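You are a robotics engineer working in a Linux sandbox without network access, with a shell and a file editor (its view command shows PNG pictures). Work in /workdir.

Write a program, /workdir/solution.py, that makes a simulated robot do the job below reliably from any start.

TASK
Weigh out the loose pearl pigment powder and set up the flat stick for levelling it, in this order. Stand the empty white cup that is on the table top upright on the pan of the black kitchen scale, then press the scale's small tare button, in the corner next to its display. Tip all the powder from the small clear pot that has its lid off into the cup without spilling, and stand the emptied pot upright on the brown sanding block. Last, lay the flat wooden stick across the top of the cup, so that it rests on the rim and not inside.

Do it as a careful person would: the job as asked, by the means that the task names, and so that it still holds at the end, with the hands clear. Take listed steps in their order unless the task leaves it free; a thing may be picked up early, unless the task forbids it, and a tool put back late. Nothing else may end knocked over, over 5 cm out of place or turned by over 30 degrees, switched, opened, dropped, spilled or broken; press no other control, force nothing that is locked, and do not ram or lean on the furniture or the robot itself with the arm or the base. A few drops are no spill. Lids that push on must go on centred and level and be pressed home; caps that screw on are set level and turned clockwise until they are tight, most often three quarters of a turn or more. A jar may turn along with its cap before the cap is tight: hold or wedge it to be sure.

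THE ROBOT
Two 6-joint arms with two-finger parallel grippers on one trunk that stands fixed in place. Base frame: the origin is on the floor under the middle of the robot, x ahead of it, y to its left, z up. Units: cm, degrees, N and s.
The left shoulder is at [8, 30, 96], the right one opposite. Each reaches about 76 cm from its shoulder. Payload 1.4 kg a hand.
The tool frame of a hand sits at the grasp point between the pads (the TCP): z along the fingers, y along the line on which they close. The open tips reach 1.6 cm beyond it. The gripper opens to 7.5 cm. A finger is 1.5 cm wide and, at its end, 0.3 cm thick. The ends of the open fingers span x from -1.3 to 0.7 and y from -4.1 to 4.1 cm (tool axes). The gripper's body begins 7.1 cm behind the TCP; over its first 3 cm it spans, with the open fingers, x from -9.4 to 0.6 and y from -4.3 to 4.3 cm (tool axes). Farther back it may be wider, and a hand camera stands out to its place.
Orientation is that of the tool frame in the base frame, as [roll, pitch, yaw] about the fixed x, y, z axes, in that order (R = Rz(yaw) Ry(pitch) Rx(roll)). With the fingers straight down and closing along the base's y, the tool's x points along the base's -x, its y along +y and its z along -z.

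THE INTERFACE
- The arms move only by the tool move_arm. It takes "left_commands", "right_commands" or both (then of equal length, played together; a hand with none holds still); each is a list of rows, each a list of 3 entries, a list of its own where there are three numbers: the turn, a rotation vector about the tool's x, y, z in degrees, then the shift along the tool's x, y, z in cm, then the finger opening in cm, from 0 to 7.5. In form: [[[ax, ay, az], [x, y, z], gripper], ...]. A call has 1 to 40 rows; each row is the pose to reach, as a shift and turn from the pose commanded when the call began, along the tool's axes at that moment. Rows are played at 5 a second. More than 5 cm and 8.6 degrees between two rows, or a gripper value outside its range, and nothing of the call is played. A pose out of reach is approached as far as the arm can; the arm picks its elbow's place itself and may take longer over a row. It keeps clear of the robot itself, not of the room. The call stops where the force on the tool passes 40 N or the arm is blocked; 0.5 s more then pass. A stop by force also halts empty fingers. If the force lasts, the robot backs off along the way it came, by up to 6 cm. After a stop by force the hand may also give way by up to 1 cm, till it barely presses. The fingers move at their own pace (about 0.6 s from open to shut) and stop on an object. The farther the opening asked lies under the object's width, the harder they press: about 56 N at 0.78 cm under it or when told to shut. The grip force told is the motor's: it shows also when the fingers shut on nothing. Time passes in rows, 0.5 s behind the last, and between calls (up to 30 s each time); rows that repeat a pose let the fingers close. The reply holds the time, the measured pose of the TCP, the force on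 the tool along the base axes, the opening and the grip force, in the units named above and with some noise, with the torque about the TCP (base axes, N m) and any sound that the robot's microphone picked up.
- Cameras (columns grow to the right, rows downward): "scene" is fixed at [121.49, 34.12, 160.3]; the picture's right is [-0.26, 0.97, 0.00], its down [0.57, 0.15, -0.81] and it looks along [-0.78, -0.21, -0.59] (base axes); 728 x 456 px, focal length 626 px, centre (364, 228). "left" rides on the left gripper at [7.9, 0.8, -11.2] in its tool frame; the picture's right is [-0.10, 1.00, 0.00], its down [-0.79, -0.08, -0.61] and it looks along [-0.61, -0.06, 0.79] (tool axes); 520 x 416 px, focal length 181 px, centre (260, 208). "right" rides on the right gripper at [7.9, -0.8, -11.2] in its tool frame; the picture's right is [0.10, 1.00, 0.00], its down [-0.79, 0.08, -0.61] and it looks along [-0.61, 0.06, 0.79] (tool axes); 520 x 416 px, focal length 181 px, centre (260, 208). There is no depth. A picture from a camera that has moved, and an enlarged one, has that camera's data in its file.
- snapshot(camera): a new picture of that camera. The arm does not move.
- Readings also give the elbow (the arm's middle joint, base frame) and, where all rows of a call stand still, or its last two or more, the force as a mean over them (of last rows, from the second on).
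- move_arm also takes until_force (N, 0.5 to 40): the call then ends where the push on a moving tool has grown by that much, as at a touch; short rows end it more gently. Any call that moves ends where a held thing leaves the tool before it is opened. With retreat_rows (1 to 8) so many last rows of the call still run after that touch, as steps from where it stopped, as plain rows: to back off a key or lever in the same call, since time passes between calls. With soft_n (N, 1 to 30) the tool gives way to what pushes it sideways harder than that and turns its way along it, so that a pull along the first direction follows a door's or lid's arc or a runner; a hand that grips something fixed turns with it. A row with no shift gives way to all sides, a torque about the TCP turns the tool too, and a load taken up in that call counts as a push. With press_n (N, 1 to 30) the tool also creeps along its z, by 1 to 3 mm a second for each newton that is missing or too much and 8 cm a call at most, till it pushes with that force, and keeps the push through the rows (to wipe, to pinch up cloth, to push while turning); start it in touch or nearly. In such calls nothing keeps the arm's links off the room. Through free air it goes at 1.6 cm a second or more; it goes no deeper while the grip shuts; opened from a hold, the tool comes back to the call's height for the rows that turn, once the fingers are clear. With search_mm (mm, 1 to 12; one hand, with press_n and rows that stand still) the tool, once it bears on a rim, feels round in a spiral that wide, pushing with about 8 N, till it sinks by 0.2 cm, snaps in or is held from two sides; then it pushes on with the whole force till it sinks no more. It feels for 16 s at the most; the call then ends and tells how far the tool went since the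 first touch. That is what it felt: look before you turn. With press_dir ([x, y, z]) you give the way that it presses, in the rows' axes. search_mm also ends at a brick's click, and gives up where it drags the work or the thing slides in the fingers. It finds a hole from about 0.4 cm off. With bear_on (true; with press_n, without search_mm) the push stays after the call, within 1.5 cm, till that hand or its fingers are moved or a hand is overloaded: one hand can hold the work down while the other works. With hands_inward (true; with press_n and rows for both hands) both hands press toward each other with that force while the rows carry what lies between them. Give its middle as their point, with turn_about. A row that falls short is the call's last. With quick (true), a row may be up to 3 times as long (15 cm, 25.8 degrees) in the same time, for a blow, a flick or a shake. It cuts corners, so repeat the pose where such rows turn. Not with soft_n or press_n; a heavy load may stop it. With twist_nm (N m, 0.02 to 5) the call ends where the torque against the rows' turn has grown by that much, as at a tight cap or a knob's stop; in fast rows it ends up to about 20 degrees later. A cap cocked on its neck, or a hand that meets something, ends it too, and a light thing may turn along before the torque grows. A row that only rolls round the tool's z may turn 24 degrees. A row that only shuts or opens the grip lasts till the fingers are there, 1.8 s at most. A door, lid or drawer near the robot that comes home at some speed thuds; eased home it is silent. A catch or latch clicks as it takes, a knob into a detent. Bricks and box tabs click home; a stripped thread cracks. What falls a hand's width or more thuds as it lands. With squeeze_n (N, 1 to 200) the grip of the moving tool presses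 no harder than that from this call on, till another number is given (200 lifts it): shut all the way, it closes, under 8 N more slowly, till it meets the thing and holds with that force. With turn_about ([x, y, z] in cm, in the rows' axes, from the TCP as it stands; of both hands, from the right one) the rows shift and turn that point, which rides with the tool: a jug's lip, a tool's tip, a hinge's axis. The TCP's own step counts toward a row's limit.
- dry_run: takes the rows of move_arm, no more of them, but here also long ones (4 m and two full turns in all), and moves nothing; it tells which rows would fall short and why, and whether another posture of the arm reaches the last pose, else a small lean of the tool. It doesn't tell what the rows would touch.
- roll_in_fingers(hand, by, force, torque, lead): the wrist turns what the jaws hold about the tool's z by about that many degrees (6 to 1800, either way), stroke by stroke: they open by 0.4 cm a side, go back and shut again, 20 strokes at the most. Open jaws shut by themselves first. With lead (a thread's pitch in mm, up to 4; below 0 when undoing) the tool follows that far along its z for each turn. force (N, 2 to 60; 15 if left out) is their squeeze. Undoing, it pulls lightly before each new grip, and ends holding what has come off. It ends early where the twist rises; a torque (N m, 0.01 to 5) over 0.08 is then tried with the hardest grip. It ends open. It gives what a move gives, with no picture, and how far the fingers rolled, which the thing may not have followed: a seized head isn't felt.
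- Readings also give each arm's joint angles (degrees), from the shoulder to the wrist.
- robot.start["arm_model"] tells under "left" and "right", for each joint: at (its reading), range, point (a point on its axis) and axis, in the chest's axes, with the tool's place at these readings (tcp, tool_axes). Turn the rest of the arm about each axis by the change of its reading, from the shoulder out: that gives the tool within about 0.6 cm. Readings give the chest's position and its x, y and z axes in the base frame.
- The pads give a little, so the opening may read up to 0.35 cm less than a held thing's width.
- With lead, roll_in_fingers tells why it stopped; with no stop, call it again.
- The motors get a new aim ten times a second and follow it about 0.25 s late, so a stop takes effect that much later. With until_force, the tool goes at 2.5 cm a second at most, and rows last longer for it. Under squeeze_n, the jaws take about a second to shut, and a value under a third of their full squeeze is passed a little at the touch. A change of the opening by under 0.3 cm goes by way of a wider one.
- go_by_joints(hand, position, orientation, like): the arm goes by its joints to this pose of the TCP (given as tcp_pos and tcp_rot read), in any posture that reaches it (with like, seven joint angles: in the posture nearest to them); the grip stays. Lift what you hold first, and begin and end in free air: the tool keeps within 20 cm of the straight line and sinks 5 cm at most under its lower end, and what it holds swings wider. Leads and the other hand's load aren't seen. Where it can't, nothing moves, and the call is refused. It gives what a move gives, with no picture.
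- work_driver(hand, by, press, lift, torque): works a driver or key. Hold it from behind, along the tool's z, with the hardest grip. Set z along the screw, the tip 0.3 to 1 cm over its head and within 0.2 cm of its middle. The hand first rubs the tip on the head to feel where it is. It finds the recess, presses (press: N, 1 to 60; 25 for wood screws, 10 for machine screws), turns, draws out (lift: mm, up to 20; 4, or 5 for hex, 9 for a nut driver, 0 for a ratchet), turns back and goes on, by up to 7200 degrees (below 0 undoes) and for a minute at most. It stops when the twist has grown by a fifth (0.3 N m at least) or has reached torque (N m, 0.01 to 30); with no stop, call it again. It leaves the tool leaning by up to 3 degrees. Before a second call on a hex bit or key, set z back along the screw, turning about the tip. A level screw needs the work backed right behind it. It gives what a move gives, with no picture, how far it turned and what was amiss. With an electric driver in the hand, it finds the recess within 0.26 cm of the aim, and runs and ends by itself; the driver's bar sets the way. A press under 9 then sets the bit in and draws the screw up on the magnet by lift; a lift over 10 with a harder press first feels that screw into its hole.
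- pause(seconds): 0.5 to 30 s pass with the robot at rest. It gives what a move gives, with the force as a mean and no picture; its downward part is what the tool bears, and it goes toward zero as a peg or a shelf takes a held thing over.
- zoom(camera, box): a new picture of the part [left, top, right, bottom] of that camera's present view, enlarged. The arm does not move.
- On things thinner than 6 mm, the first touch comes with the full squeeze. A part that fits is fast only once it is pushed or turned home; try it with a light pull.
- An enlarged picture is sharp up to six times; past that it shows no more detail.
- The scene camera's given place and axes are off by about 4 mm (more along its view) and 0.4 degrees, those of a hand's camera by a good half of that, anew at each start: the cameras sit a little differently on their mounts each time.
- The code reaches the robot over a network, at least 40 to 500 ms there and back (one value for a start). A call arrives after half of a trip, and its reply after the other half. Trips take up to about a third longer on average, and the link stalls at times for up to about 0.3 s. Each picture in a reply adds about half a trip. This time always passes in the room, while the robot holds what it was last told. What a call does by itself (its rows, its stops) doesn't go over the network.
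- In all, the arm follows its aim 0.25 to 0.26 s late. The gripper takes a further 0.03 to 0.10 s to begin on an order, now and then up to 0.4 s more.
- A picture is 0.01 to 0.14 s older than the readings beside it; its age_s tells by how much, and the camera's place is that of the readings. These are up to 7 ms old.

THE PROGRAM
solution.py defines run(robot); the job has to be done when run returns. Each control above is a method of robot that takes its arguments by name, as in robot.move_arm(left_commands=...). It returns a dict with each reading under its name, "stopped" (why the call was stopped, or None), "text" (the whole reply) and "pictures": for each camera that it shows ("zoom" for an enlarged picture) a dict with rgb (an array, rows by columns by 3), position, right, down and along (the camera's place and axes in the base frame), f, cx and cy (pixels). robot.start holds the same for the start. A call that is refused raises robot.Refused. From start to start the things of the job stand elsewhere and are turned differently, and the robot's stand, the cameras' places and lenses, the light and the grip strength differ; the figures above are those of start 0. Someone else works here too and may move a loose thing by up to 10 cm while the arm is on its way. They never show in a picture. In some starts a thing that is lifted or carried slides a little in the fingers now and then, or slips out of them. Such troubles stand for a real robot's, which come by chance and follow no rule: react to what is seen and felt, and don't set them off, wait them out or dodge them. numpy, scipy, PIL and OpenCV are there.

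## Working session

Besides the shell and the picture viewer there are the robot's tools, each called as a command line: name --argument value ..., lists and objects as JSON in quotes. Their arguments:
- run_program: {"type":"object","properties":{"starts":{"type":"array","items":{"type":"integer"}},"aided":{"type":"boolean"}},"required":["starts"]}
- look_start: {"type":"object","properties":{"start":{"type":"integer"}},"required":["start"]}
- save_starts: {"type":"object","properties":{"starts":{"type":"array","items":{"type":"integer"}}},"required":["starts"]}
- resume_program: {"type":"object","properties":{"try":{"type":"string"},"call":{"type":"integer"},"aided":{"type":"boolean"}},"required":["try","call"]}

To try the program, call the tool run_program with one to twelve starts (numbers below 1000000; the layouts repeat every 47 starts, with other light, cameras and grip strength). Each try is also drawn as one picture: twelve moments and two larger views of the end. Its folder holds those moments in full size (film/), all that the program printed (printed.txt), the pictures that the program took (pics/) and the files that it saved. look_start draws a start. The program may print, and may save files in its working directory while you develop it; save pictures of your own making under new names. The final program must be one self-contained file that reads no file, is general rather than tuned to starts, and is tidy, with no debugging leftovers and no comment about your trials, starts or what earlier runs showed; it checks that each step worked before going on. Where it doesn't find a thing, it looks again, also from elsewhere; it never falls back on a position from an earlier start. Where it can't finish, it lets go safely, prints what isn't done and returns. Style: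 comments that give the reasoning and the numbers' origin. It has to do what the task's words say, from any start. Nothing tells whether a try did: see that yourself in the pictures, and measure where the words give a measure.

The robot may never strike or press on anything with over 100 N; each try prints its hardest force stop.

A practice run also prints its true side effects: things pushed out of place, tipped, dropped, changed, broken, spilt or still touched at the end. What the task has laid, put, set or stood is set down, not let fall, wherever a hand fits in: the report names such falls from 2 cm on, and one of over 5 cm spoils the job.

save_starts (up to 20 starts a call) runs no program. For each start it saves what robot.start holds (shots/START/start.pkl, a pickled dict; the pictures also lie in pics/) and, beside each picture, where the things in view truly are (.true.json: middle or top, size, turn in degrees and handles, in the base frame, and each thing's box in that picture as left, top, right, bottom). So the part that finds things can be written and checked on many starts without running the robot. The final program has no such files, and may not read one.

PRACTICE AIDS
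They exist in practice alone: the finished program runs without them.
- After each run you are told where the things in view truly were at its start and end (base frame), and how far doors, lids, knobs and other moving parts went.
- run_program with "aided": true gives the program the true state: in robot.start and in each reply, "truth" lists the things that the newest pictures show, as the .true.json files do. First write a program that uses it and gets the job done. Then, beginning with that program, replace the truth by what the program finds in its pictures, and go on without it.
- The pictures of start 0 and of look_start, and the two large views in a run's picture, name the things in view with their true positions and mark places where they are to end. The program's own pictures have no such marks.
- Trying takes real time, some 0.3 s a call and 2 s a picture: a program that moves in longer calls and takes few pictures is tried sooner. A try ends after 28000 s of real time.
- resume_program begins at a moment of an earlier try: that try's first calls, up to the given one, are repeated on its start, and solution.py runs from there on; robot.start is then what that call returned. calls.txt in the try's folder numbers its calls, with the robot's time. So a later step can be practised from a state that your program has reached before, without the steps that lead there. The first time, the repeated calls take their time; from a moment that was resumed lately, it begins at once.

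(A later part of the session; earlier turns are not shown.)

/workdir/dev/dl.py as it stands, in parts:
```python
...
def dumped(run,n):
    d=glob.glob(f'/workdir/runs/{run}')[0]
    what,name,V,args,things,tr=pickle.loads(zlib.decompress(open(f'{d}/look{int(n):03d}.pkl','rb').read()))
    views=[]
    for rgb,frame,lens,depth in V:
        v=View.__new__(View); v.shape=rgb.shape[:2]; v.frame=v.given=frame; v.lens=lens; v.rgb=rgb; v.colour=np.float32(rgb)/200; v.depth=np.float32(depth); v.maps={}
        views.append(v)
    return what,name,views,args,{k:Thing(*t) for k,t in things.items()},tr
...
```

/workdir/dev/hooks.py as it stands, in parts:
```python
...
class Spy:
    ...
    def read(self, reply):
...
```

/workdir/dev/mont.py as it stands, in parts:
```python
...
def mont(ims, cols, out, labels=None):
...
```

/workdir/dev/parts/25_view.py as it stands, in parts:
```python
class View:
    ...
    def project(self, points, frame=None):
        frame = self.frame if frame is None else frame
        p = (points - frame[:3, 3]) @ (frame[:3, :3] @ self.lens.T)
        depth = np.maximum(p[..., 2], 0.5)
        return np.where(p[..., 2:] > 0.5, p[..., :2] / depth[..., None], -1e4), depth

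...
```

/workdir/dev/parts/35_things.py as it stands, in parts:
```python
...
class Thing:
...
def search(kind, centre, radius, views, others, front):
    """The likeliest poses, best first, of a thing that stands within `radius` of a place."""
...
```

```bash
cd /workdir && for s in 33 9 12 19 22 46 8 24 41 14; do echo "== $s"; grep -A1 "in hand" runs/017_start$s/log.txt | grep -v '^--' | paste - - | sed 's/in hand //; s/  */ /g' | cut -c1-200; done
```

```text
== 33
cup [71.8 48.39 92.64] [0.97 0.52 0.85] [ 2.36 -8.18 1.06] 0.39	 #19 call 52 t=139 err [ 1.93 -0.77 0.54] expected err [ 1.73 -1.16 -0.25]
cup [49.27 34.3 95.51] [0.01 0.01 0.01] [2.82 1.97 0. ] 0.32	 #20 call 55 t=146 err [ 1.96 -0.82 0.25] expected err [ 1.73 -0.65 0.25]
pot [ 49.49 17.4 103.33] [-0.12 -0.01 -0.36] [2.88 0.32 0. ] 0.35	 #26 call 82 t=192 err [ 1.1 -0.32 -0.38] expected err [ 1.22 -0.21 -0.02]
pot [ 46.52 32.07 105.63] [0.15 0.01 0.38] [1.3 3.32 0. ] 0.37	 #27 call 85 t=197 err [ 1.55 -0.59 -0.08] expected err [ 1.28 -0.53 -0.45]
pot [ 48.24 34.61 110.64] [-0.77 -0.1 -0.3 ] [ 1.01 15.01 -1.09] 0.54	 #29 call 90 t=214 err [ 1.53 -0.59 0.5 ] expected err [ 1.54 -0.77 0.09]
pot [ 49.59 17.4 105.7 ] [0.05 0.17 0.35] [2.05 1.9 0. ] 0.22	 #30 call 94 t=227 err [ 1.26 -0.6 -0. ] expected err [ 1.13 -0.68 -0.35]
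pot [ 50.9 16.88 103.84] [ 0.15 0.2 -0.01] [0.34 0.58 0. ] 0.4	 #36 call 118 t=272 err [ 2.62 -0.74 -0.06] expected err [ 2.4 -0.87 -0.05]
pot [ 49.25 -3.85 105.06] [1.09 0.03 0.01] [-1.02 0.45 0. ] 0.43	 #37 call 121 t=278 err [ 3.38 -1.22 0.06] expected err [ 2.3 -0.96 0.05]
pot [45.96 -2.79 95. ] [ 0.01 -0.17 0.03] [ 0.01 -1.6 -0. ] 0.33	 #42 call 145 t=327 err [ 0.9 -0.83 -0.01] expected err [ 0.85 -0.66 -0.03]
pot [48.28 -3.5 96.7 ] [-0.06 -0.02 -0.08] [ 0.08 1.24 -0. ] 0.26	 #43 call 148 t=332 err [ 1.07 -0.94 -0.4 ] expected err [ 1.05 -0.93 -0.32]
pot [48.87 -4.87 96.65] [ 0.1 -0.05 -0.01] [ 0.48 0.05 -0. ] 0.24	 #45 call 151 t=336 err [ 0.99 -0.97 -0.25] expected err [ 0.93 -1.07 -0.24]
pot [47.61 -2.59 96.23] [-0.11 0.06 -0.01] [-0.32 -0.03 0. ] 0.28	 #47 call 154 t=340 err [ 0.93 -0.89 -0.07] expected err [ 0.99 -0.78 -0.06]
pot [48.89 -4.66 97.25] [ 0.15 -0.06 0.04] [ 0.29 0.01 -0. ] 0.26	 #49 call 157 t=343 err [ 1.04 -0.96 -0.25] expected err [ 0.99 -1.12 -0.3 ]
stick [ 45.5 58.89 104.22] [ 0.08 -0.07 -0.06] [ 0. -1.14 1.07] 0.52	 #55 call 178 t=385 err [ 2.6 -0.82 -0.28] expected err [ 2.52 -0.87 -0.22]
stick [ 48.95 34.22 105.05] [ 0.02 -0.11 -0.01] [-0. 0.15 0.12] 0.57	 #56 call 181 t=391 err [ 2.15 -0.98 -0.45] expected err [ 2.04 -0.97 -0.43]
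== 9
cup [67.58 7.15 91.99] [ 0.16 -0.39 -0.11] [-1.05 -2.81 -0. ] 0.46	 #19 call 51 t=147 err [-0.81 0.43 -0.17] expected err [-0.64 0.68 -0.05]
cup [46.3 -5.02 94.64] [ 0.05 -0.04 -0.04] [-0.31 -0.3 -0. ] 0.39	 #20 call 54 t=153 err [-0.93 0.18 -0.01] expected err [-0.95 0.21 0.03]
pot [ 48.04 -23.34 103.67] [-0.01 -0.26 0.01] [ 2.64 -0.92 0. ] 0.3	 #26 call 85 t=223 err [-1.07 0.05 -0.03] expected err [-1.07 0.42 -0.04]
pot [ 48.99 -22.26 102.3 ] [ 0.47 0.04 -1.53] [ 3.72 -2.47 0.06] 0.51	 #30 call 106 t=264 err [-0.58 0.29 0.5 ] expected err [-0.97 0.32 2.03]
pot [ 48.65 -22.26 105.13] [0.05 0.01 0.02] [-0.84 -0.21 0. ] 0.45	 #31 call 109 t=267 err [-0.56 0.38 0.53] expected err [-0.59 0.33 0.51]
pot [ 47.87 -22.9 103.25] [-0.32 -0.11 -0.4 ] [2.14 0.18 0.04] 0.36	 #34 call 127 t=292 err [-1.3 -0.18 -0.35] expected err [-1.02 0.06 0.05]
pot [ 46.36 -8.1 105.43] [0.18 0. 0.24] [-2.6 2.13 -0. ] 0.45	 #35 call 130 t=298 err [-1.2 0.14 -0.17] expected err [-1.41 -0.05 -0.41]
pot [ 47.07 -5.86 110.24] [0.23 0.01 0.74] [-0.41 2.2 -0. ] 0.35	 #37 call 135 t=315 err [-1.13 0.14 0.16] expected err [-1.33 0.23 0.93]
pot [ 47.98 -22.61 104.58] [-0.21 0.01 -0.82] [ 2.18 -6.25 0.04] 0.42	 #38 call 139 t=328 err [-1.22 -0.1 -0.24] expected err [-0.83 0.13 0.6 ]
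pot [ 48.63 -22.76 103.77] [ 0.01 -0.04 0.09] [ 0.26 0.3 -0. ] 0.33	 #42 call 159 t=356 err [-0.95 0.13 0.07] expected err [-0.98 0.18 -0.02]
pot [ 35.92 -45.19 104.75] [-0.33 -0.33 -0.69] [-0.87 1.82 -0. ] 0.26	 #43 call 162 t=365 err [-1.42 -0.34 -0.05] expected err [-1.02 -0.35 0.65]
stick [ 41.75 20.18 103.97] [-0. 0.01 -0.05] [ 0. -0.57 -0.7 ] 0.47	 #48 call 181 t=410 err [-1.15 0.28 0.07] expected err [-1.14 0.28 0.12]
stick [ 47.07 -5.18 105.35] [ 0.09 -0.11 -0.01] [ 0. -0.61 -0.17] 0.53	 #49 call 184 t=416 err [-1.23 0.22 -0.15] expected err [-1.36 0.16 -0.14]
== 12
cup [60.51 35.98 92.51] [ 0.6 -0.03 -0.08] [ 0.81 0.45 -0. ] 0.36	 #19 call 50 t=140 err [-0.76 1.67 -0.14] expected err [-1.21 1.2 -0.07]
cup [52.34 19. 94.97] [ 0. 0.05 -0.05] [ 0.03 -1.64 0. ] 0.38	 #20 call 53 t=145 err [-0.48 1.09 -0.08] expected err [-0.36 1.17 -0.04]
pot [ 53.92 3.19 103.27] [ 0.13 0.21 -0. ] [ 0.02 -0.14 0. ] 0.23	 #26 call 80 t=195 err [-0.15 0.98 0.17] expected err [-0.38 0.94 0.17]
pot [ 49.45 17.16 104.88] [-0.13 0.08 -0.42] [3.94 0.69 0. ] 0.35	 #27 call 83 t=201 err [-0.49 1.12 0.08] expected err [-0.37 1.14 0.5 ]
pot [ 52.09 18.56 109.82] [-0.2 -0.07 -0.14] [ 0.61 1.18 -0. ] 0.46	 #29 call 88 t=218 err [-0.64 1.27 0.55] expected err [-0.71 1.13 0.38]
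pot [ 53.6 2.96 105.13] [0.12 0.03 0.02] [-4.7 -0.74 -0. ] 0.24	 #30 call 92 t=232 err [-0.39 1.02 -0.17] expected err [-0.54 0.83 -0.18]
pot [ 53.78 3.02 104.57] [ 0.77 -0.26 0.18] [ 1.25 1.78 -0. ] 0.32	 #38 call 129 t=296 err [-0.36 0.81 0.07] expected err [-1.22 0.58 -0.11]
pot [ 53.09 -14.01 105.06] [ 0.29 0.19 -0.03] [-0.59 0.3 0. ] 0.35	 #39 call 132 t=304 err [0.13 0.89 0.06] expected err [-0.23 0.89 0.09]
stick [ 46.65 44.31 103.92] [ 0.1 -0.03 -0.06] [-0. -0.84 -0.82] 0.5	 #44 call 153 t=354 err [-1.15 1.21 -0.08] expected err [-1.2 1.12 -0.02]
stick [ 52.07 19.3 105.21] [0.52 0.07 0.04] [ 0. -1.4 0.09] 0.53	 #45 call 156 t=360 err [-0.73 1.5 -0.39] expected err [-0.79 0.99 -0.43]
== 19
cup [66.2 28.01 91.94] [ 0.45 -0.47 -0.2 ] [-0.57 -1.51 0. ] 0.31	 #22 call 69 t=159 err [-0.15 0.27 -0.31] expected err [-0.54 0.64 -0.12]
cup [57.75 12.25 94.74] [ 0.11 -0.25 0.02] [-0.97 -0.42 0. ] 0.38	 #23 call 72 t=165 err [-0.02 -0.07 -0.11] expected err [-0.12 0.08 -0.12]
pot [ 59.36 -2.22 103.14] [-0.02 0.02 -0.07] [ 2.37 -0.04 0. ] 0.31	 #32 call 113 t=250 err [ 0.13 -0.11 0.03] expected err [ 0.19 -0.06 0.11]
pot [ 56.2 9.46 105.12] [-0.19 -0.17 -0.11] [-1.11 -0.46 -0. ] 0.39	 #33 call 116 t=256 err [-0.01 0.01 -0.18] expected err [ 0.22 0.11 -0.08]
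pot [ 59.65 -2.18 106.06] [0.13 0.03 0.22] [-0.29 0.53 -0. ] 0.21	 #35 call 119 t=260 err [ 0.06 -0.16 -0.04] expected err [-0.1 -0.18 -0.26]
pot [ 59.73 -2.51 103. ] [ 0.13 -0.01 0.05] [ 0.09 0.89 -0. ] 0.29	 #39 call 140 t=312 err [ 0.19 -0.35 0.2 ] expected err [ 0.06 -0.26 0.16]
pot [ 57.79 15.49 105.23] [-0.18 -0.09 0.03] [ 0.64 -0.94 -0. ] 0.23	 #40 call 143 t=318 err [ 0.07 -0.1 -0.07] expected err [ 0.32 -0.06 -0.11]
pot [ 58.13 12.66 108.8 ] [-0. 0.27 0.14] [ 1.81 1.5 -0. ] 0.32	 #42 call 148 t=336 err [-0.05 -0.03 -0.07] expected err [-0.23 0.08 0.05]
pot [ 59.46 -2.64 105.54] [ 0.08 -0.25 -0.1 ] [-1.5 -0.16 0. ] 0.23	 #43 call 152 t=349 err [ 0.16 -0.27 0.14] expected err [ 0.15 -0.06 0.23]
pot [ 59.4 -2.79 104.44] [-0.23 -0.3 0.1 ] [ 0.18 1.87 -0. ] 0.25	 #47 call 176 t=401 err [ 0.04 -0.18 -0.06] expected err [ 0.04 0.17 -0.16]
pot [ 46.44 -18.45 105.06] [0.22 0.09 0.01] [-0.68 -1.22 0. ] 0.37	 #48 call 179 t=408 err [ 0.03 -0.1 0.06] expected err [-0.18 -0.1 0.05]
stick [ 52.74 38.02 103.96] [ 0.37 0.19 -0.07] [-0. -0.52 -0.6 ] 0.54	 #53 call 199 t=455 err [-0.16 0.22 -0.14] expected err [-0.07 -0.19 -0.07]
stick [ 57.54 12.48 105.48] [0.12 0.21 0.01] [-0. -1.03 0.26] 0.58	 #54 call 202 t=461 err [-0.27 0.28 -0.32] expected err [-0.1 0.11 -0.32]
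== 22
cup [70.27 12.79 91.36] [ 1.48 -0.72 0.14] [-2.37 -8.41 -0.91] 0.34	 #18 call 55 t=152 err [ 1.04 2. -0.03] expected err [ 0.21 2.44 -0.1 ]
cup [59.43 -5.9 95.76] [ 0.27 -0.07 -0.07] [-0.47 -0.87 -0. ] 0.43	 #19 call 58 t=159 err [1.44 1.4 0. ] expected err [1.27 1.48 0.08]
pot [ 63.24 -24.39 103.17] [ 0.13 -0.09 -0.29] [-2.3 -2.63 -0. ] 0.25	 #25 call 97 t=239 err [ 2.04 1.59 -0.23] expected err [2.01 1.59 0.06]
pot [ 59.67 -9.27 105.23] [-1.16 -0.13 -0.15] [ 0.21 27.27 1.12] 0.53	 #26 call 100 t=246 err [ 1.4 1.34 -0.52] expected err [ 1.42 1.54 -0.13]
pot [ 62.64 -24.68 104.57] [-0.68 0.03 -0.4 ] [ 1.31 14.24 -0.13] 0.36	 #28 call 103 t=251 err [ 1.93 1.09 -0.8 ] expected err [ 2.03 1.19 -0.33]
pot [ 63.69 -23.76 103.55] [ 0.13 0.03 -0.21] [0.43 1.48 0. ] 0.28	 #33 call 129 t=301 err [ 2.06 1.63 -0.25] expected err [ 1.88 1.6 -0.04]
pot [ 60.11 -7.45 105.72] [ 0.2 -0.09 0.05] [-0.1 -2.3 0. ] 0.41	 #34 call 132 t=307 err [ 1.61 1.72 -0.08] expected err [ 1.47 1.75 -0.13]
pot [ 59.74 -5.74 109.54] [0.45 0.1 0.64] [ 1.61 -2.07 0.05] 0.39	 #36 call 137 t=324 err [1.44 1.4 0.41] expected err [1.17 1.43 1.09]
pot [ 62.57 -24.69 104.36] [-1.4 -0.08 -1.13] [ 0.6 18.08 -0.55] 0.36	 #37 call 141 t=336 err [ 1.92 1.16 -0.74] expected err [2.44 1.65 0.51]
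pot [ 63.85 -23.31 104.08] [-0.03 0.09 0.1 ] [-0.79 1.87 0. ] 0.38	 #44 call 166 t=396 err [1.91 1.73 0.18] expected err [1.88 1.61 0.08]
pot [ 60.32 -46.67 104.68] [0.01 0.04 0.17] [ 0.45 -2.55 0. ] 0.42	 #45 call 169 t=402 err [2.64 1.5 0.08] expected err [ 2.72 1.47 -0.09]
stick [ 53.69 19.94 103.78] [0.05 0.06 0.03] [ 0. -1.29 -0.34] 0.46	 #50 call 189 t=446 err [ 0.79 1.74 -0.22] expected err [ 0.84 1.67 -0.24]
stick [ 60.03 -4.53 105.57] [ 0.11 -0.61 -0.08] [-0. -0.81 0.21] 0.52	 #51 call 192 t=452 err [ 1.53 1.97 -0.43] expected err [ 0.91 2.01 -0.36]
stick [ 53.39 19.63 105.12] [-0.15 0.61 0.01] [ 0. 1.01 -0.25] 0.47	 #53 call 195 t=459 err [ 0.79 1.63 -0.08] expected err [ 1.42 1.64 -0.09]
stick [ 53.82 19.94 103.93] [0.1 0.02 0.01] [-0. -1.2 -0.04] 0.5	 #57 call 214 t=510 err [ 0.82 1.74 -0.17] expected err [ 0.82 1.63 -0.18]
stick [ 59.53 -5.7 105.6 ] [ 0.36 -0.51 0.03] [ 0. -0.46 -0.03] 0.54	 #58 call 217 t=516 err [ 1.63 2. -0.4 ] expected err [ 1.05 1.77 -0.43]
== 46
cup [74.43 0.3 91.6 ] [ 1.91 -0.5 -0.12] [ -1.04 -10.18 -0.9 ] 0.41	 #19 call 50 t=151 err [ 0.53 1.8 -0.32] expected err [-0.14 2.72 -0.11]
cup [ 53.34 -11.14 92.73] [-0.12 0.1 -0. ] [ 0.41 1.54 -0. ] 0.39	 #20 call 53 t=158 err [0.8 1.25 0.08] expected err [0.76 1.2 0.08]
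pot [ 54.74 -27.2 102.97] [-0.06 -0.01 -0.55] [-2.06 -2.74 -0. ] 0.24	 #28 call 92 t=257 err [ 0.95 1.48 -0.53] expected err [1.12 1.42 0.02]
pot [ 52.51 -14.71 104.77] [-1.09 0.01 -0.5 ] [ 0.64 21.59 0.62] 0.43	 #29 call 95 t=263 err [ 0.23 1.29 -0.99] expected err [ 0.47 1.45 -0.33]
pot [ 54.95 -26.84 107.6 ] [0.04 0.07 0.31] [ 1.56 2.38 -0. ] 0.2	 #31 call 98 t=271 err [ 1.33 1.69 -1. ] expected err [ 1.19 1.72 -1.31]
pot [ 53.95 -27.46 102.28] [-1.3 0.14 -1.32] [ 1.93 14.39 -0.31] 0.36	 #34 call 116 t=303 err [ 0.5 1.4 -1.39] expected err [ 1.26 1.38 -0.01]
pot [ 55.53 -27.06 108.24] [ 0.51 -0.03 0.85] [-1. -1.05 0.06] 0.2	 #35 call 119 t=309 err [ 1.48 1.33 -0.66] expected err [ 1.09 1.07 -1.51]
pot [ 55.08 -27.25 103.24] [-0.08 0.07 -0.47] [-2.13 -3.08 -0. ] 0.26	 #40 call 141 t=358 err [ 0.97 1.43 -0.57] expected err [ 1.18 1.29 -0.09]
pot [ 50.64 -11.68 105.67] [ 0.39 -0.09 0.17] [ 1.95 0.68 -0. ] 0.37	 #41 call 144 t=366 err [0.8 1.25 0.07] expected err [ 0.58 1.64 -0.1 ]
pot [ 53.46 -11.89 112.14] [0.18 0.09 0.82] [ 0.56 4.45 -0. ] 0.4	 #43 call 149 t=386 err [0.72 1.19 0.46] expected err [0.57 1.34 1.32]
pot [ 54.27 -27.43 104.34] [-0.76 0.03 -1.11] [ 2.68 6.16 -0.16] 0.22	 #44 call 153 t=400 err [ 1.21 1.3 -0.58] expected err [1.71 1.47 0.55]
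pot [ 55.64 -27.47 103.96] [ 0.12 -0.22 -0.01] [ 0.14 -1.14 -0. ] 0.33	 #48 call 172 t=432 err [1.2 1.32 0.06] expected err [1.11 1.54 0.07]
pot [ 46.15 -49.89 105.11] [ 0.37 -0.27 0.03] [ 1.3 -0.43 -0. ] 0.29	 #49 call 175 t=440 err [1.91 0.86 0.01] expected err [ 1.81 1.33 -0.01]
stick [ 48.04 14.06 103.91] [ 0.41 0.02 -0.05] [-0. -0.29 -0.16] 0.53	 #55 call 195 t=490 err [-0.06 1.56 0.01] expected err [-0.14 1.16 0.06]
stick [ 53.79 -11.27 105.24] [-0.24 -0.38 -0.11] [ 0. -0.46 -0.16] 0.59	 #56 call 198 t=497 err [ 0.49 1.62 -0.26] expected err [ 0.18 1.95 -0.15]
== 8
cup [66.64 38.34 91.58] [ 0.38 -0.24 -0.29] [-1.39 -0.39 -0. ] 0.35	 #19 call 54 t=139 err [ 0.4 -0.15 -0.37] expected err [ 0.04 -0.07 -0.08]
cup [58.19 21.96 95.08] [ 0.23 -0.13 0.23] [ 1.01 -2.65 -0.51] 0.35	 #20 call 57 t=145 err [ 0.23 -0.34 -0.07] expected err [ 0.19 -0.14 -0.29]
pot [ 58.93 6.98 102.89] [-0.47 -0.11 -0.44] [-1.57 2.88 0.07] 0.32	 #26 call 87 t=194 err [-0.32 0.08 -0.42] expected err [ 0.04 -0.01 0.02]
pot [ 56.5 25.22 105.52] [ 0.34 -0.05 0.36] [ 0.48 -1.13 0. ] 0.25	 #27 call 90 t=201 err [ 0.07 -0.11 -0.18] expected err [-0.23 -0.05 -0.54]
pot [ 57.37 21.91 109.66] [ 0.03 -0.07 -0.02] [-0.5 0.23 0. ] 0.42	 #29 call 95 t=219 err [ 0.13 -0.58 -0.01] expected err [ 0.08 -0.54 -0.03]
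pot [ 59.25 6.94 105.58] [-0.11 -0.02 -0.03] [ 0.06 -1.4 0. ] 0.23	 #30 call 99 t=231 err [-0.14 -0.26 -0.12] expected err [ 0.03 -0.27 -0.09]
pot [ 59.52 6.37 103.57] [ 0.04 -0.08 0.09] [ 0.33 0.76 -0. ] 0.35	 #34 call 122 t=279 err [-0.13 -0.41 -0.03] expected err [-0.24 -0.37 -0.13]
pot [ 66.9 -12.03 104.52] [ 0.01 -0.06 -0.1 ] [ 0.48 -1.42 0. ] 0.4	 #35 call 125 t=285 err [-0.49 -0.68 0.01] expected err [-0.5 -0.59 0.11]
stick [ 53.13 48.04 103.91] [ 0.33 0.34 -0.01] [ 0. -0.29 -0.89] 0.57	 #40 call 147 t=332 err [ 0.33 0.04 -0.19] expected err [ 0.57 -0.38 -0.18]
stick [ 57.32 22.23 105.33] [-0.07 0.12 -0.03] [ 0. -0.59 0.13] 0.55	 #41 call 150 t=338 err [-0.18 0.13 -0.37] expected err [-0.04 0.16 -0.33]
== 24
cup [69.53 -1.44 90.97] [-0.01 -0.32 -0.41] [ 0.14 -0.89 0. ] 0.37	 #19 call 51 t=149 err [ 0.02 0.68 -0.38] expected err [0.31 0.85 0.03]
cup [52.52 -6.35 94.8 ] [ 0.24 -0.4 -0.12] [-2.57 -1.48 -0. ] 0.38	 #20 call 54 t=155 err [-0. 0.42 -0.06] expected err [0.05 0.64 0.07]
pot [ 57.62 -22.39 105.76] [ 1.46 -0.04 2.15] [ 3.09 -2.64 0.06] 0.39	 #26 call 85 t=226 err [2.35 0.88 2.16] expected err [0.97 0.83 0.03]
== 41
cup [74.55 2.44 90.53] [ 0.95 -0.63 -0.07] [-1.29 -8.48 -0.93] 0.42	 #19 call 52 t=144 err [-0.37 -1.36 -0.25] expected err [-0.31 -0.79 -0.12]
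cup [57.13 -5.25 93.09] [-0.09 -0.03 -0.05] [-0.25 1.79 -0. ] 0.38	 #20 call 55 t=150 err [-0.47 -0.83 0.03] expected err [-0.51 -0.78 0.08]
pot [ 60.08 -22.93 103.18] [-0.03 -0.19 -0.14] [-1.27 0.32 -0. ] 0.25	 #26 call 87 t=218 err [-0.9 -0.97 -0.02] expected err [-0.9 -0.83 0.12]
pot [ 58. -7.9 105.23] [-0.12 0.05 -0.12] [-0.35 3.12 0. ] 0.48	 #27 call 90 t=223 err [-0.79 -0.52 -0.18] expected err [-0.75 -0.57 -0.06]
pot [ 56.85 -4.71 109.07] [-0.61 -0.18 1.22] [-4.55 27.08 1.84] 0.45	 #29 call 95 t=239 err [-0.67 -0.76 -0.43] expected err [-0.98 -0.86 0.57]
== 14
cup [68.78 19.57 91.33] [ 0.92 0.33 -0.38] [ 1.78 -1.77 0. ] 0.38	 #19 call 52 t=144 err [ 0.44 0.87 -0.42] expected err [-0.23 0.45 -0.03]
cup [52.47 1.56 94.91] [-0.21 0.09 0.07] [ 0.77 -0.46 -0. ] 0.18	 #20 call 55 t=150 err expected err [ 0.53 0.43 -0.21]
pot [ 56.07 -14.41 102.33] [-0.21 -0.19 -1.24] [-0.69 5.43 0.03] 0.31	 #26 call 84 t=208 err [ 0.07 0.28 -1.18] expected err [0.03 0.44 0.06]
pot [ 55.71 -13.9 105.7 ] [-0.26 0.1 0.57] [0.46 2.37 0. ] 0.35	 #27 call 87 t=212 err [-0.08 0.6 -0.71] expected err [ 0.09 0.54 -1.27]
pot [ 56.79 -14.32 103.38] [-0.04 -0.01 -0.05] [ 1.85 0.88 -0. ] 0.27	 #30 call 103 t=234 err [ 0.16 0.32 -0.02] expected err [0.16 0.4 0.03]
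pot [ 53.65 -0.94 105.36] [ 0.15 0.17 -0.3 ] [ 4.74 -2.9 -0. ] 0.32	 #31 call 106 t=240 err [ 0.09 0.45 -0.25] expected err [0.05 0.44 0.06]
pot [ 51.82 0.41 109.86] [-0.08 0.18 0.43] [ 0.19 3.3 -0. ] 0.39	 #33 call 111 t=257 err [-0.3 0.6 0.48] expected err [-0.25 0.61 0.94]
pot [ 55.88 -13.47 105.39] [-1.2 0.11 -0.08] [ 4.56 31.96 -4.32] 0.37	 #34 call 115 t=272 err [-0.01 0.37 -0.35] expected err [0.09 0.42 0.06]
pot [ 56.93 -14.6 101.87] [ 0.04 -0.11 -2.28] [ 0.12 -0.03 -0. ] 0.22	 #38 call 134 t=301 err [0.02 0.39 0.07] expected err [-0.06 0.49 2.35]
```

```bash
cd /workdir && python3 dev/dl.py 017_start3:8 -n && cat runs/017_start3/log.txt | head -50 | cut -c1-200
```

```text
seek tin 1 [(array([59.65, -6.81, 90.  ]), 0.41)] [0.41, 0.23, 0.2]
     #1 call 6 t=7 err 
seek tin 2 [(array([52.74, 34.77, 90.  ]), 0.23)] [0.23, 0.2, 0.07]
     #2 call 6 t=7 err 
seek cup [(array([65.67, 25.83, 90.  ]), 0.45)] [0.45, 0.35, 0.23]
     #3 call 6 t=7 err [-0.33  0.23  0.05]
seek scale [(array([55.68, 10.13, 90.  ]), 0.49)] [0.49, -0.04, -0.04]
     #4 call 6 t=7 err [-0.32  0.53  0.  ]
seek stick [(array([ 52.85,  34.84, 101.8 ]), 0.5)] [0.5, 0.21, 0.2]
     #5 call 6 t=7 err [-0.15  0.24  0.  ]
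seek block [(array([ 63.75, -28.55,  90.  ]), 0.43)] [0.43, 0.12, 0.07]
     #6 call 6 t=7 err [-0.55  1.05  0.  ]
seek lid [(array([46.76, -6.84, 90.  ]), 0.52)] [0.52, 0.27, 0.22]
     #7 call 6 t=7 err [-0.24  0.56  0.05]
seek pot [(array([ 64.63, -19.54,  90.  ]), 0.42)] [0.42, 0.37, 0.28]
     #8 call 6 t=7 err [  3.03 -10.64 -11.8 ]
route left [35.61  0.   11.93] [20.7  12.08]
route left [15.89  0.   11.9 ] [12.16 14.34]
route left [20.56  0.    8.14] [14.43  8.14]
cal [53, 71, 38] [1.88 1.19 0.93]
route left [47.81  0.    8.81] [ 8.69 15.77]
cal [53, 71, 38, 53] [2.38 0.98 1.45 0.86]
route left [39.04  0.   10.92] [15.37 11.04]
cal [53, 71, 38, 53, 40] [1.92 1.35 1.87 0.75 2.45]
route left [30.74  0.    7.42] [11.34  7.42]
cal [53, 71, 38, 53, 40, 69] [1.32 1.53 2.4  1.07 2.63 1.93]
route left [20.64  0.    7.32] [ 7.51 12.63]
cal [53, 71, 38, 53, 40, 69, 57] [1.32 1.56 2.43 1.34 2.52 1.98 0.88]
route left [50.34  0.    9.09] [12.73 21.77]
route right [39.37  0.   18.69] [21.09 18.69]
route right [15.81  0.   12.36] [18.84 12.36]
route right [20.49  0.    6.52] [12.61  6.91]
cal [53, 71, 38, 53, 40, 69, 57, 42, 49, 55] [1.25 1.82 2.89 1.76 2.3  1.68 0.82 1.59 1.31 2.2 ]
route right [48.11  0.    6.1 ] [ 6.6  15.58]
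cal [53, 71, 38, 53, 40, 69, 57, 42, 49, 55, 86] [1.29 1.68 2.68 1.67 2.4  1.77 0.95 1.88 0.96 2.36 1.09]
route right [38.87  0.   15.11] [14.94 18.66]
cal [53, 71, 38, 53, 40, 69, 57, 42, 49, 55, 86, 19] [1.29 1.66 2.51 1.6  2.39 1.89 0.97 1.69 1.05 2.93 0.86 1.85]
route right [30.24  0.   15.35] [18.61 15.35]
cal [53, 71, 38, 53, 40, 69, 57, 42, 49, 55, 86, 19, 28] [1.32 1.6  2.58 1.6  2.48 1.85 1.03 1.69 1.07 2.77 1.1  2.2  1.99]
route right [20.6  0.   7.2] [15.61  7.2 ]
cal [53, 71, 38, 53, 40, 69, 57, 42, 49, 55, 86, 19, 28, 60] [1.31 1.65 2.61 1.68 2.42 1.82 1.01 1.94 1.18 2.52 1.47 2.58 1.5  3.23]
route right [51.27  0.    7.65] [ 7.65 21.16]
seek tin 1 [(array([60.01, -8.17, 90.  ]), 0.44)] [0.44, 0.43, 0.25]
     #9 call 38 t=113 err 
seek tin 2 [(array([53.6 , 34.17, 90.  ]), 0.32)] [0.32, 0.14, 0.0]
     #10 call 38 t=113 err 
seek cup [(array([66.53, 24.85, 90.  ]), 0.45)] [0.45, 0.42, 0.33]
     #11 call 38 t=113 err [ 0.53 -0.75  0.05]
seek scale [(array([56.21,  9.03, 90.  ]), 0.5)] [0.5, -0.02, -0.07]
     #12 call 38 t=113 err [ 0.21 -0.57  0.  ]
```

```bash
cd /workdir && python3 dev/dl.py 017_start24:26 017_start22:26 017_start14:26 -3 && cp dev/m0.png dev/m1.png && python3 dev/dl.py 017_start3:8 017_start3:16 -n; cat dev/mont.py
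```

```text
import sys, cv2, numpy as np
def mont(ims, cols, out, labels=None):
    h=max(i.shape[0] for i in ims); w=max(i.shape[1] for i in ims)
    rows=(len(ims)+cols-1)//cols
    M=np.zeros((rows*h,cols*w,3),np.uint8)
    for k,i in enumerate(ims):
        i=i.copy()
        if labels: cv2.putText(i,str(labels[k]),(4,16),0,0.55,(0,255,255),1,cv2.LINE_AA)
        M[k//cols*h:k//cols*h+i.shape[0],k%cols*w:k%cols*w+i.shape[1]]=i
    cv2.imwrite(out,M)
if __name__=='__main__':
    a,b=int(sys.argv[1]),int(sys.argv[2])
    mont([cv2.imread(f'shots/{s}/pics/000_scene.png') for s in range(a,b)],2,sys.argv[3],list(range(a,b)))
```

View /workdir/dev/m1.png

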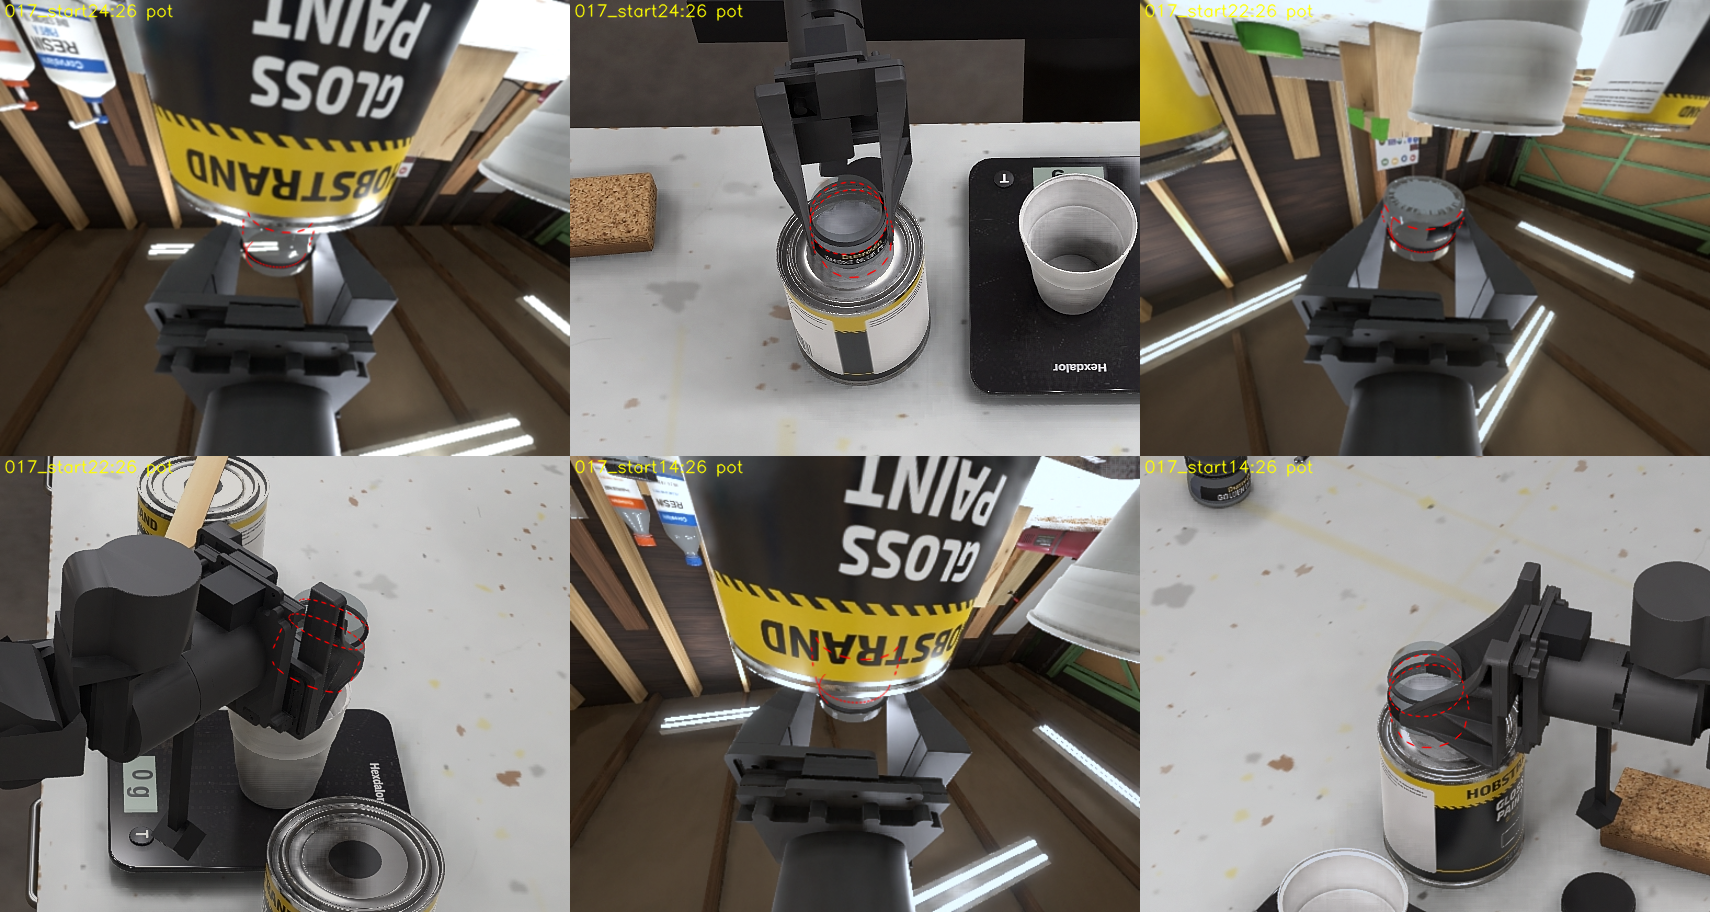

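```bash
cd /workdir && cat > dev/held.py <<'EOF'
# dataset of held looks with a clean expected pose
__name__='x'
exec(open('/workdir/dev/dl.py').read())
import os,re
def held_set(prefix='017'):
    out=[]
    for d in sorted(glob.glob(f'/workdir/runs/{prefix}_start*')):
        run=os.path.basename(d); L=open(d+'/log.txt').read().split('\n'); fresh=False
        for i,l in enumerate(L):
            if l.startswith('gap'): fresh=True; gap=float(l.split()[1])
            if l.startswith('in hand'):
                n=int(re.search(r'#(\d+)',L[i+1]).group(1))
                what,name,views,args,things,tr=dumped(run,n)
                exp,found,tool=args
                if fresh: hold=np.linalg.inv(exp)@tool; k=0
                fresh=False; exp=tool@np.linalg.inv(hold)
                out.append(dict(run=run,n=n,name=name,views=views,exp=exp,tool=tool,things=things,truth=tr[name],k=k,hold=hold,gap=gap)); k+=1
    return out
EOF
cat > dev/t6.py <<'EOF'
exec(open('/workdir/dev/held.py').read())
D=[d for d in held_set() if d['name']=='pot']
ims=[];lab=[]
for d in D:
    t=Thing('pot',d['exp']); c=(t.foot+t.top)/2
    pour=abs(d['hold'][2,2])<0.3
    if (sys.argv[1]=='pour')!=pour or (d['k']==0)!=(sys.argv[2]=='0'): continue
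    for v in d['views']:
        p,dep=v.project(c); h=4.6*v.lens[0,0]/dep
        M=np.array([[2*h/170,0,p[0]-h],[0,2*h/170,p[1]-h]])
        ims.append(cv2.warpAffine(np.ascontiguousarray(v.rgb[...,::-1]),M,(170,170),flags=cv2.WARP_INVERSE_MAP|cv2.INTER_CUBIC)); lab.append(d['run'][9:]+':%d'%d['n'])
mont(ims,10,'/workdir/dev/m0.png',lab); print(len(ims))
EOF
python3 dev/t6.py pour 1
```

```text
70
```

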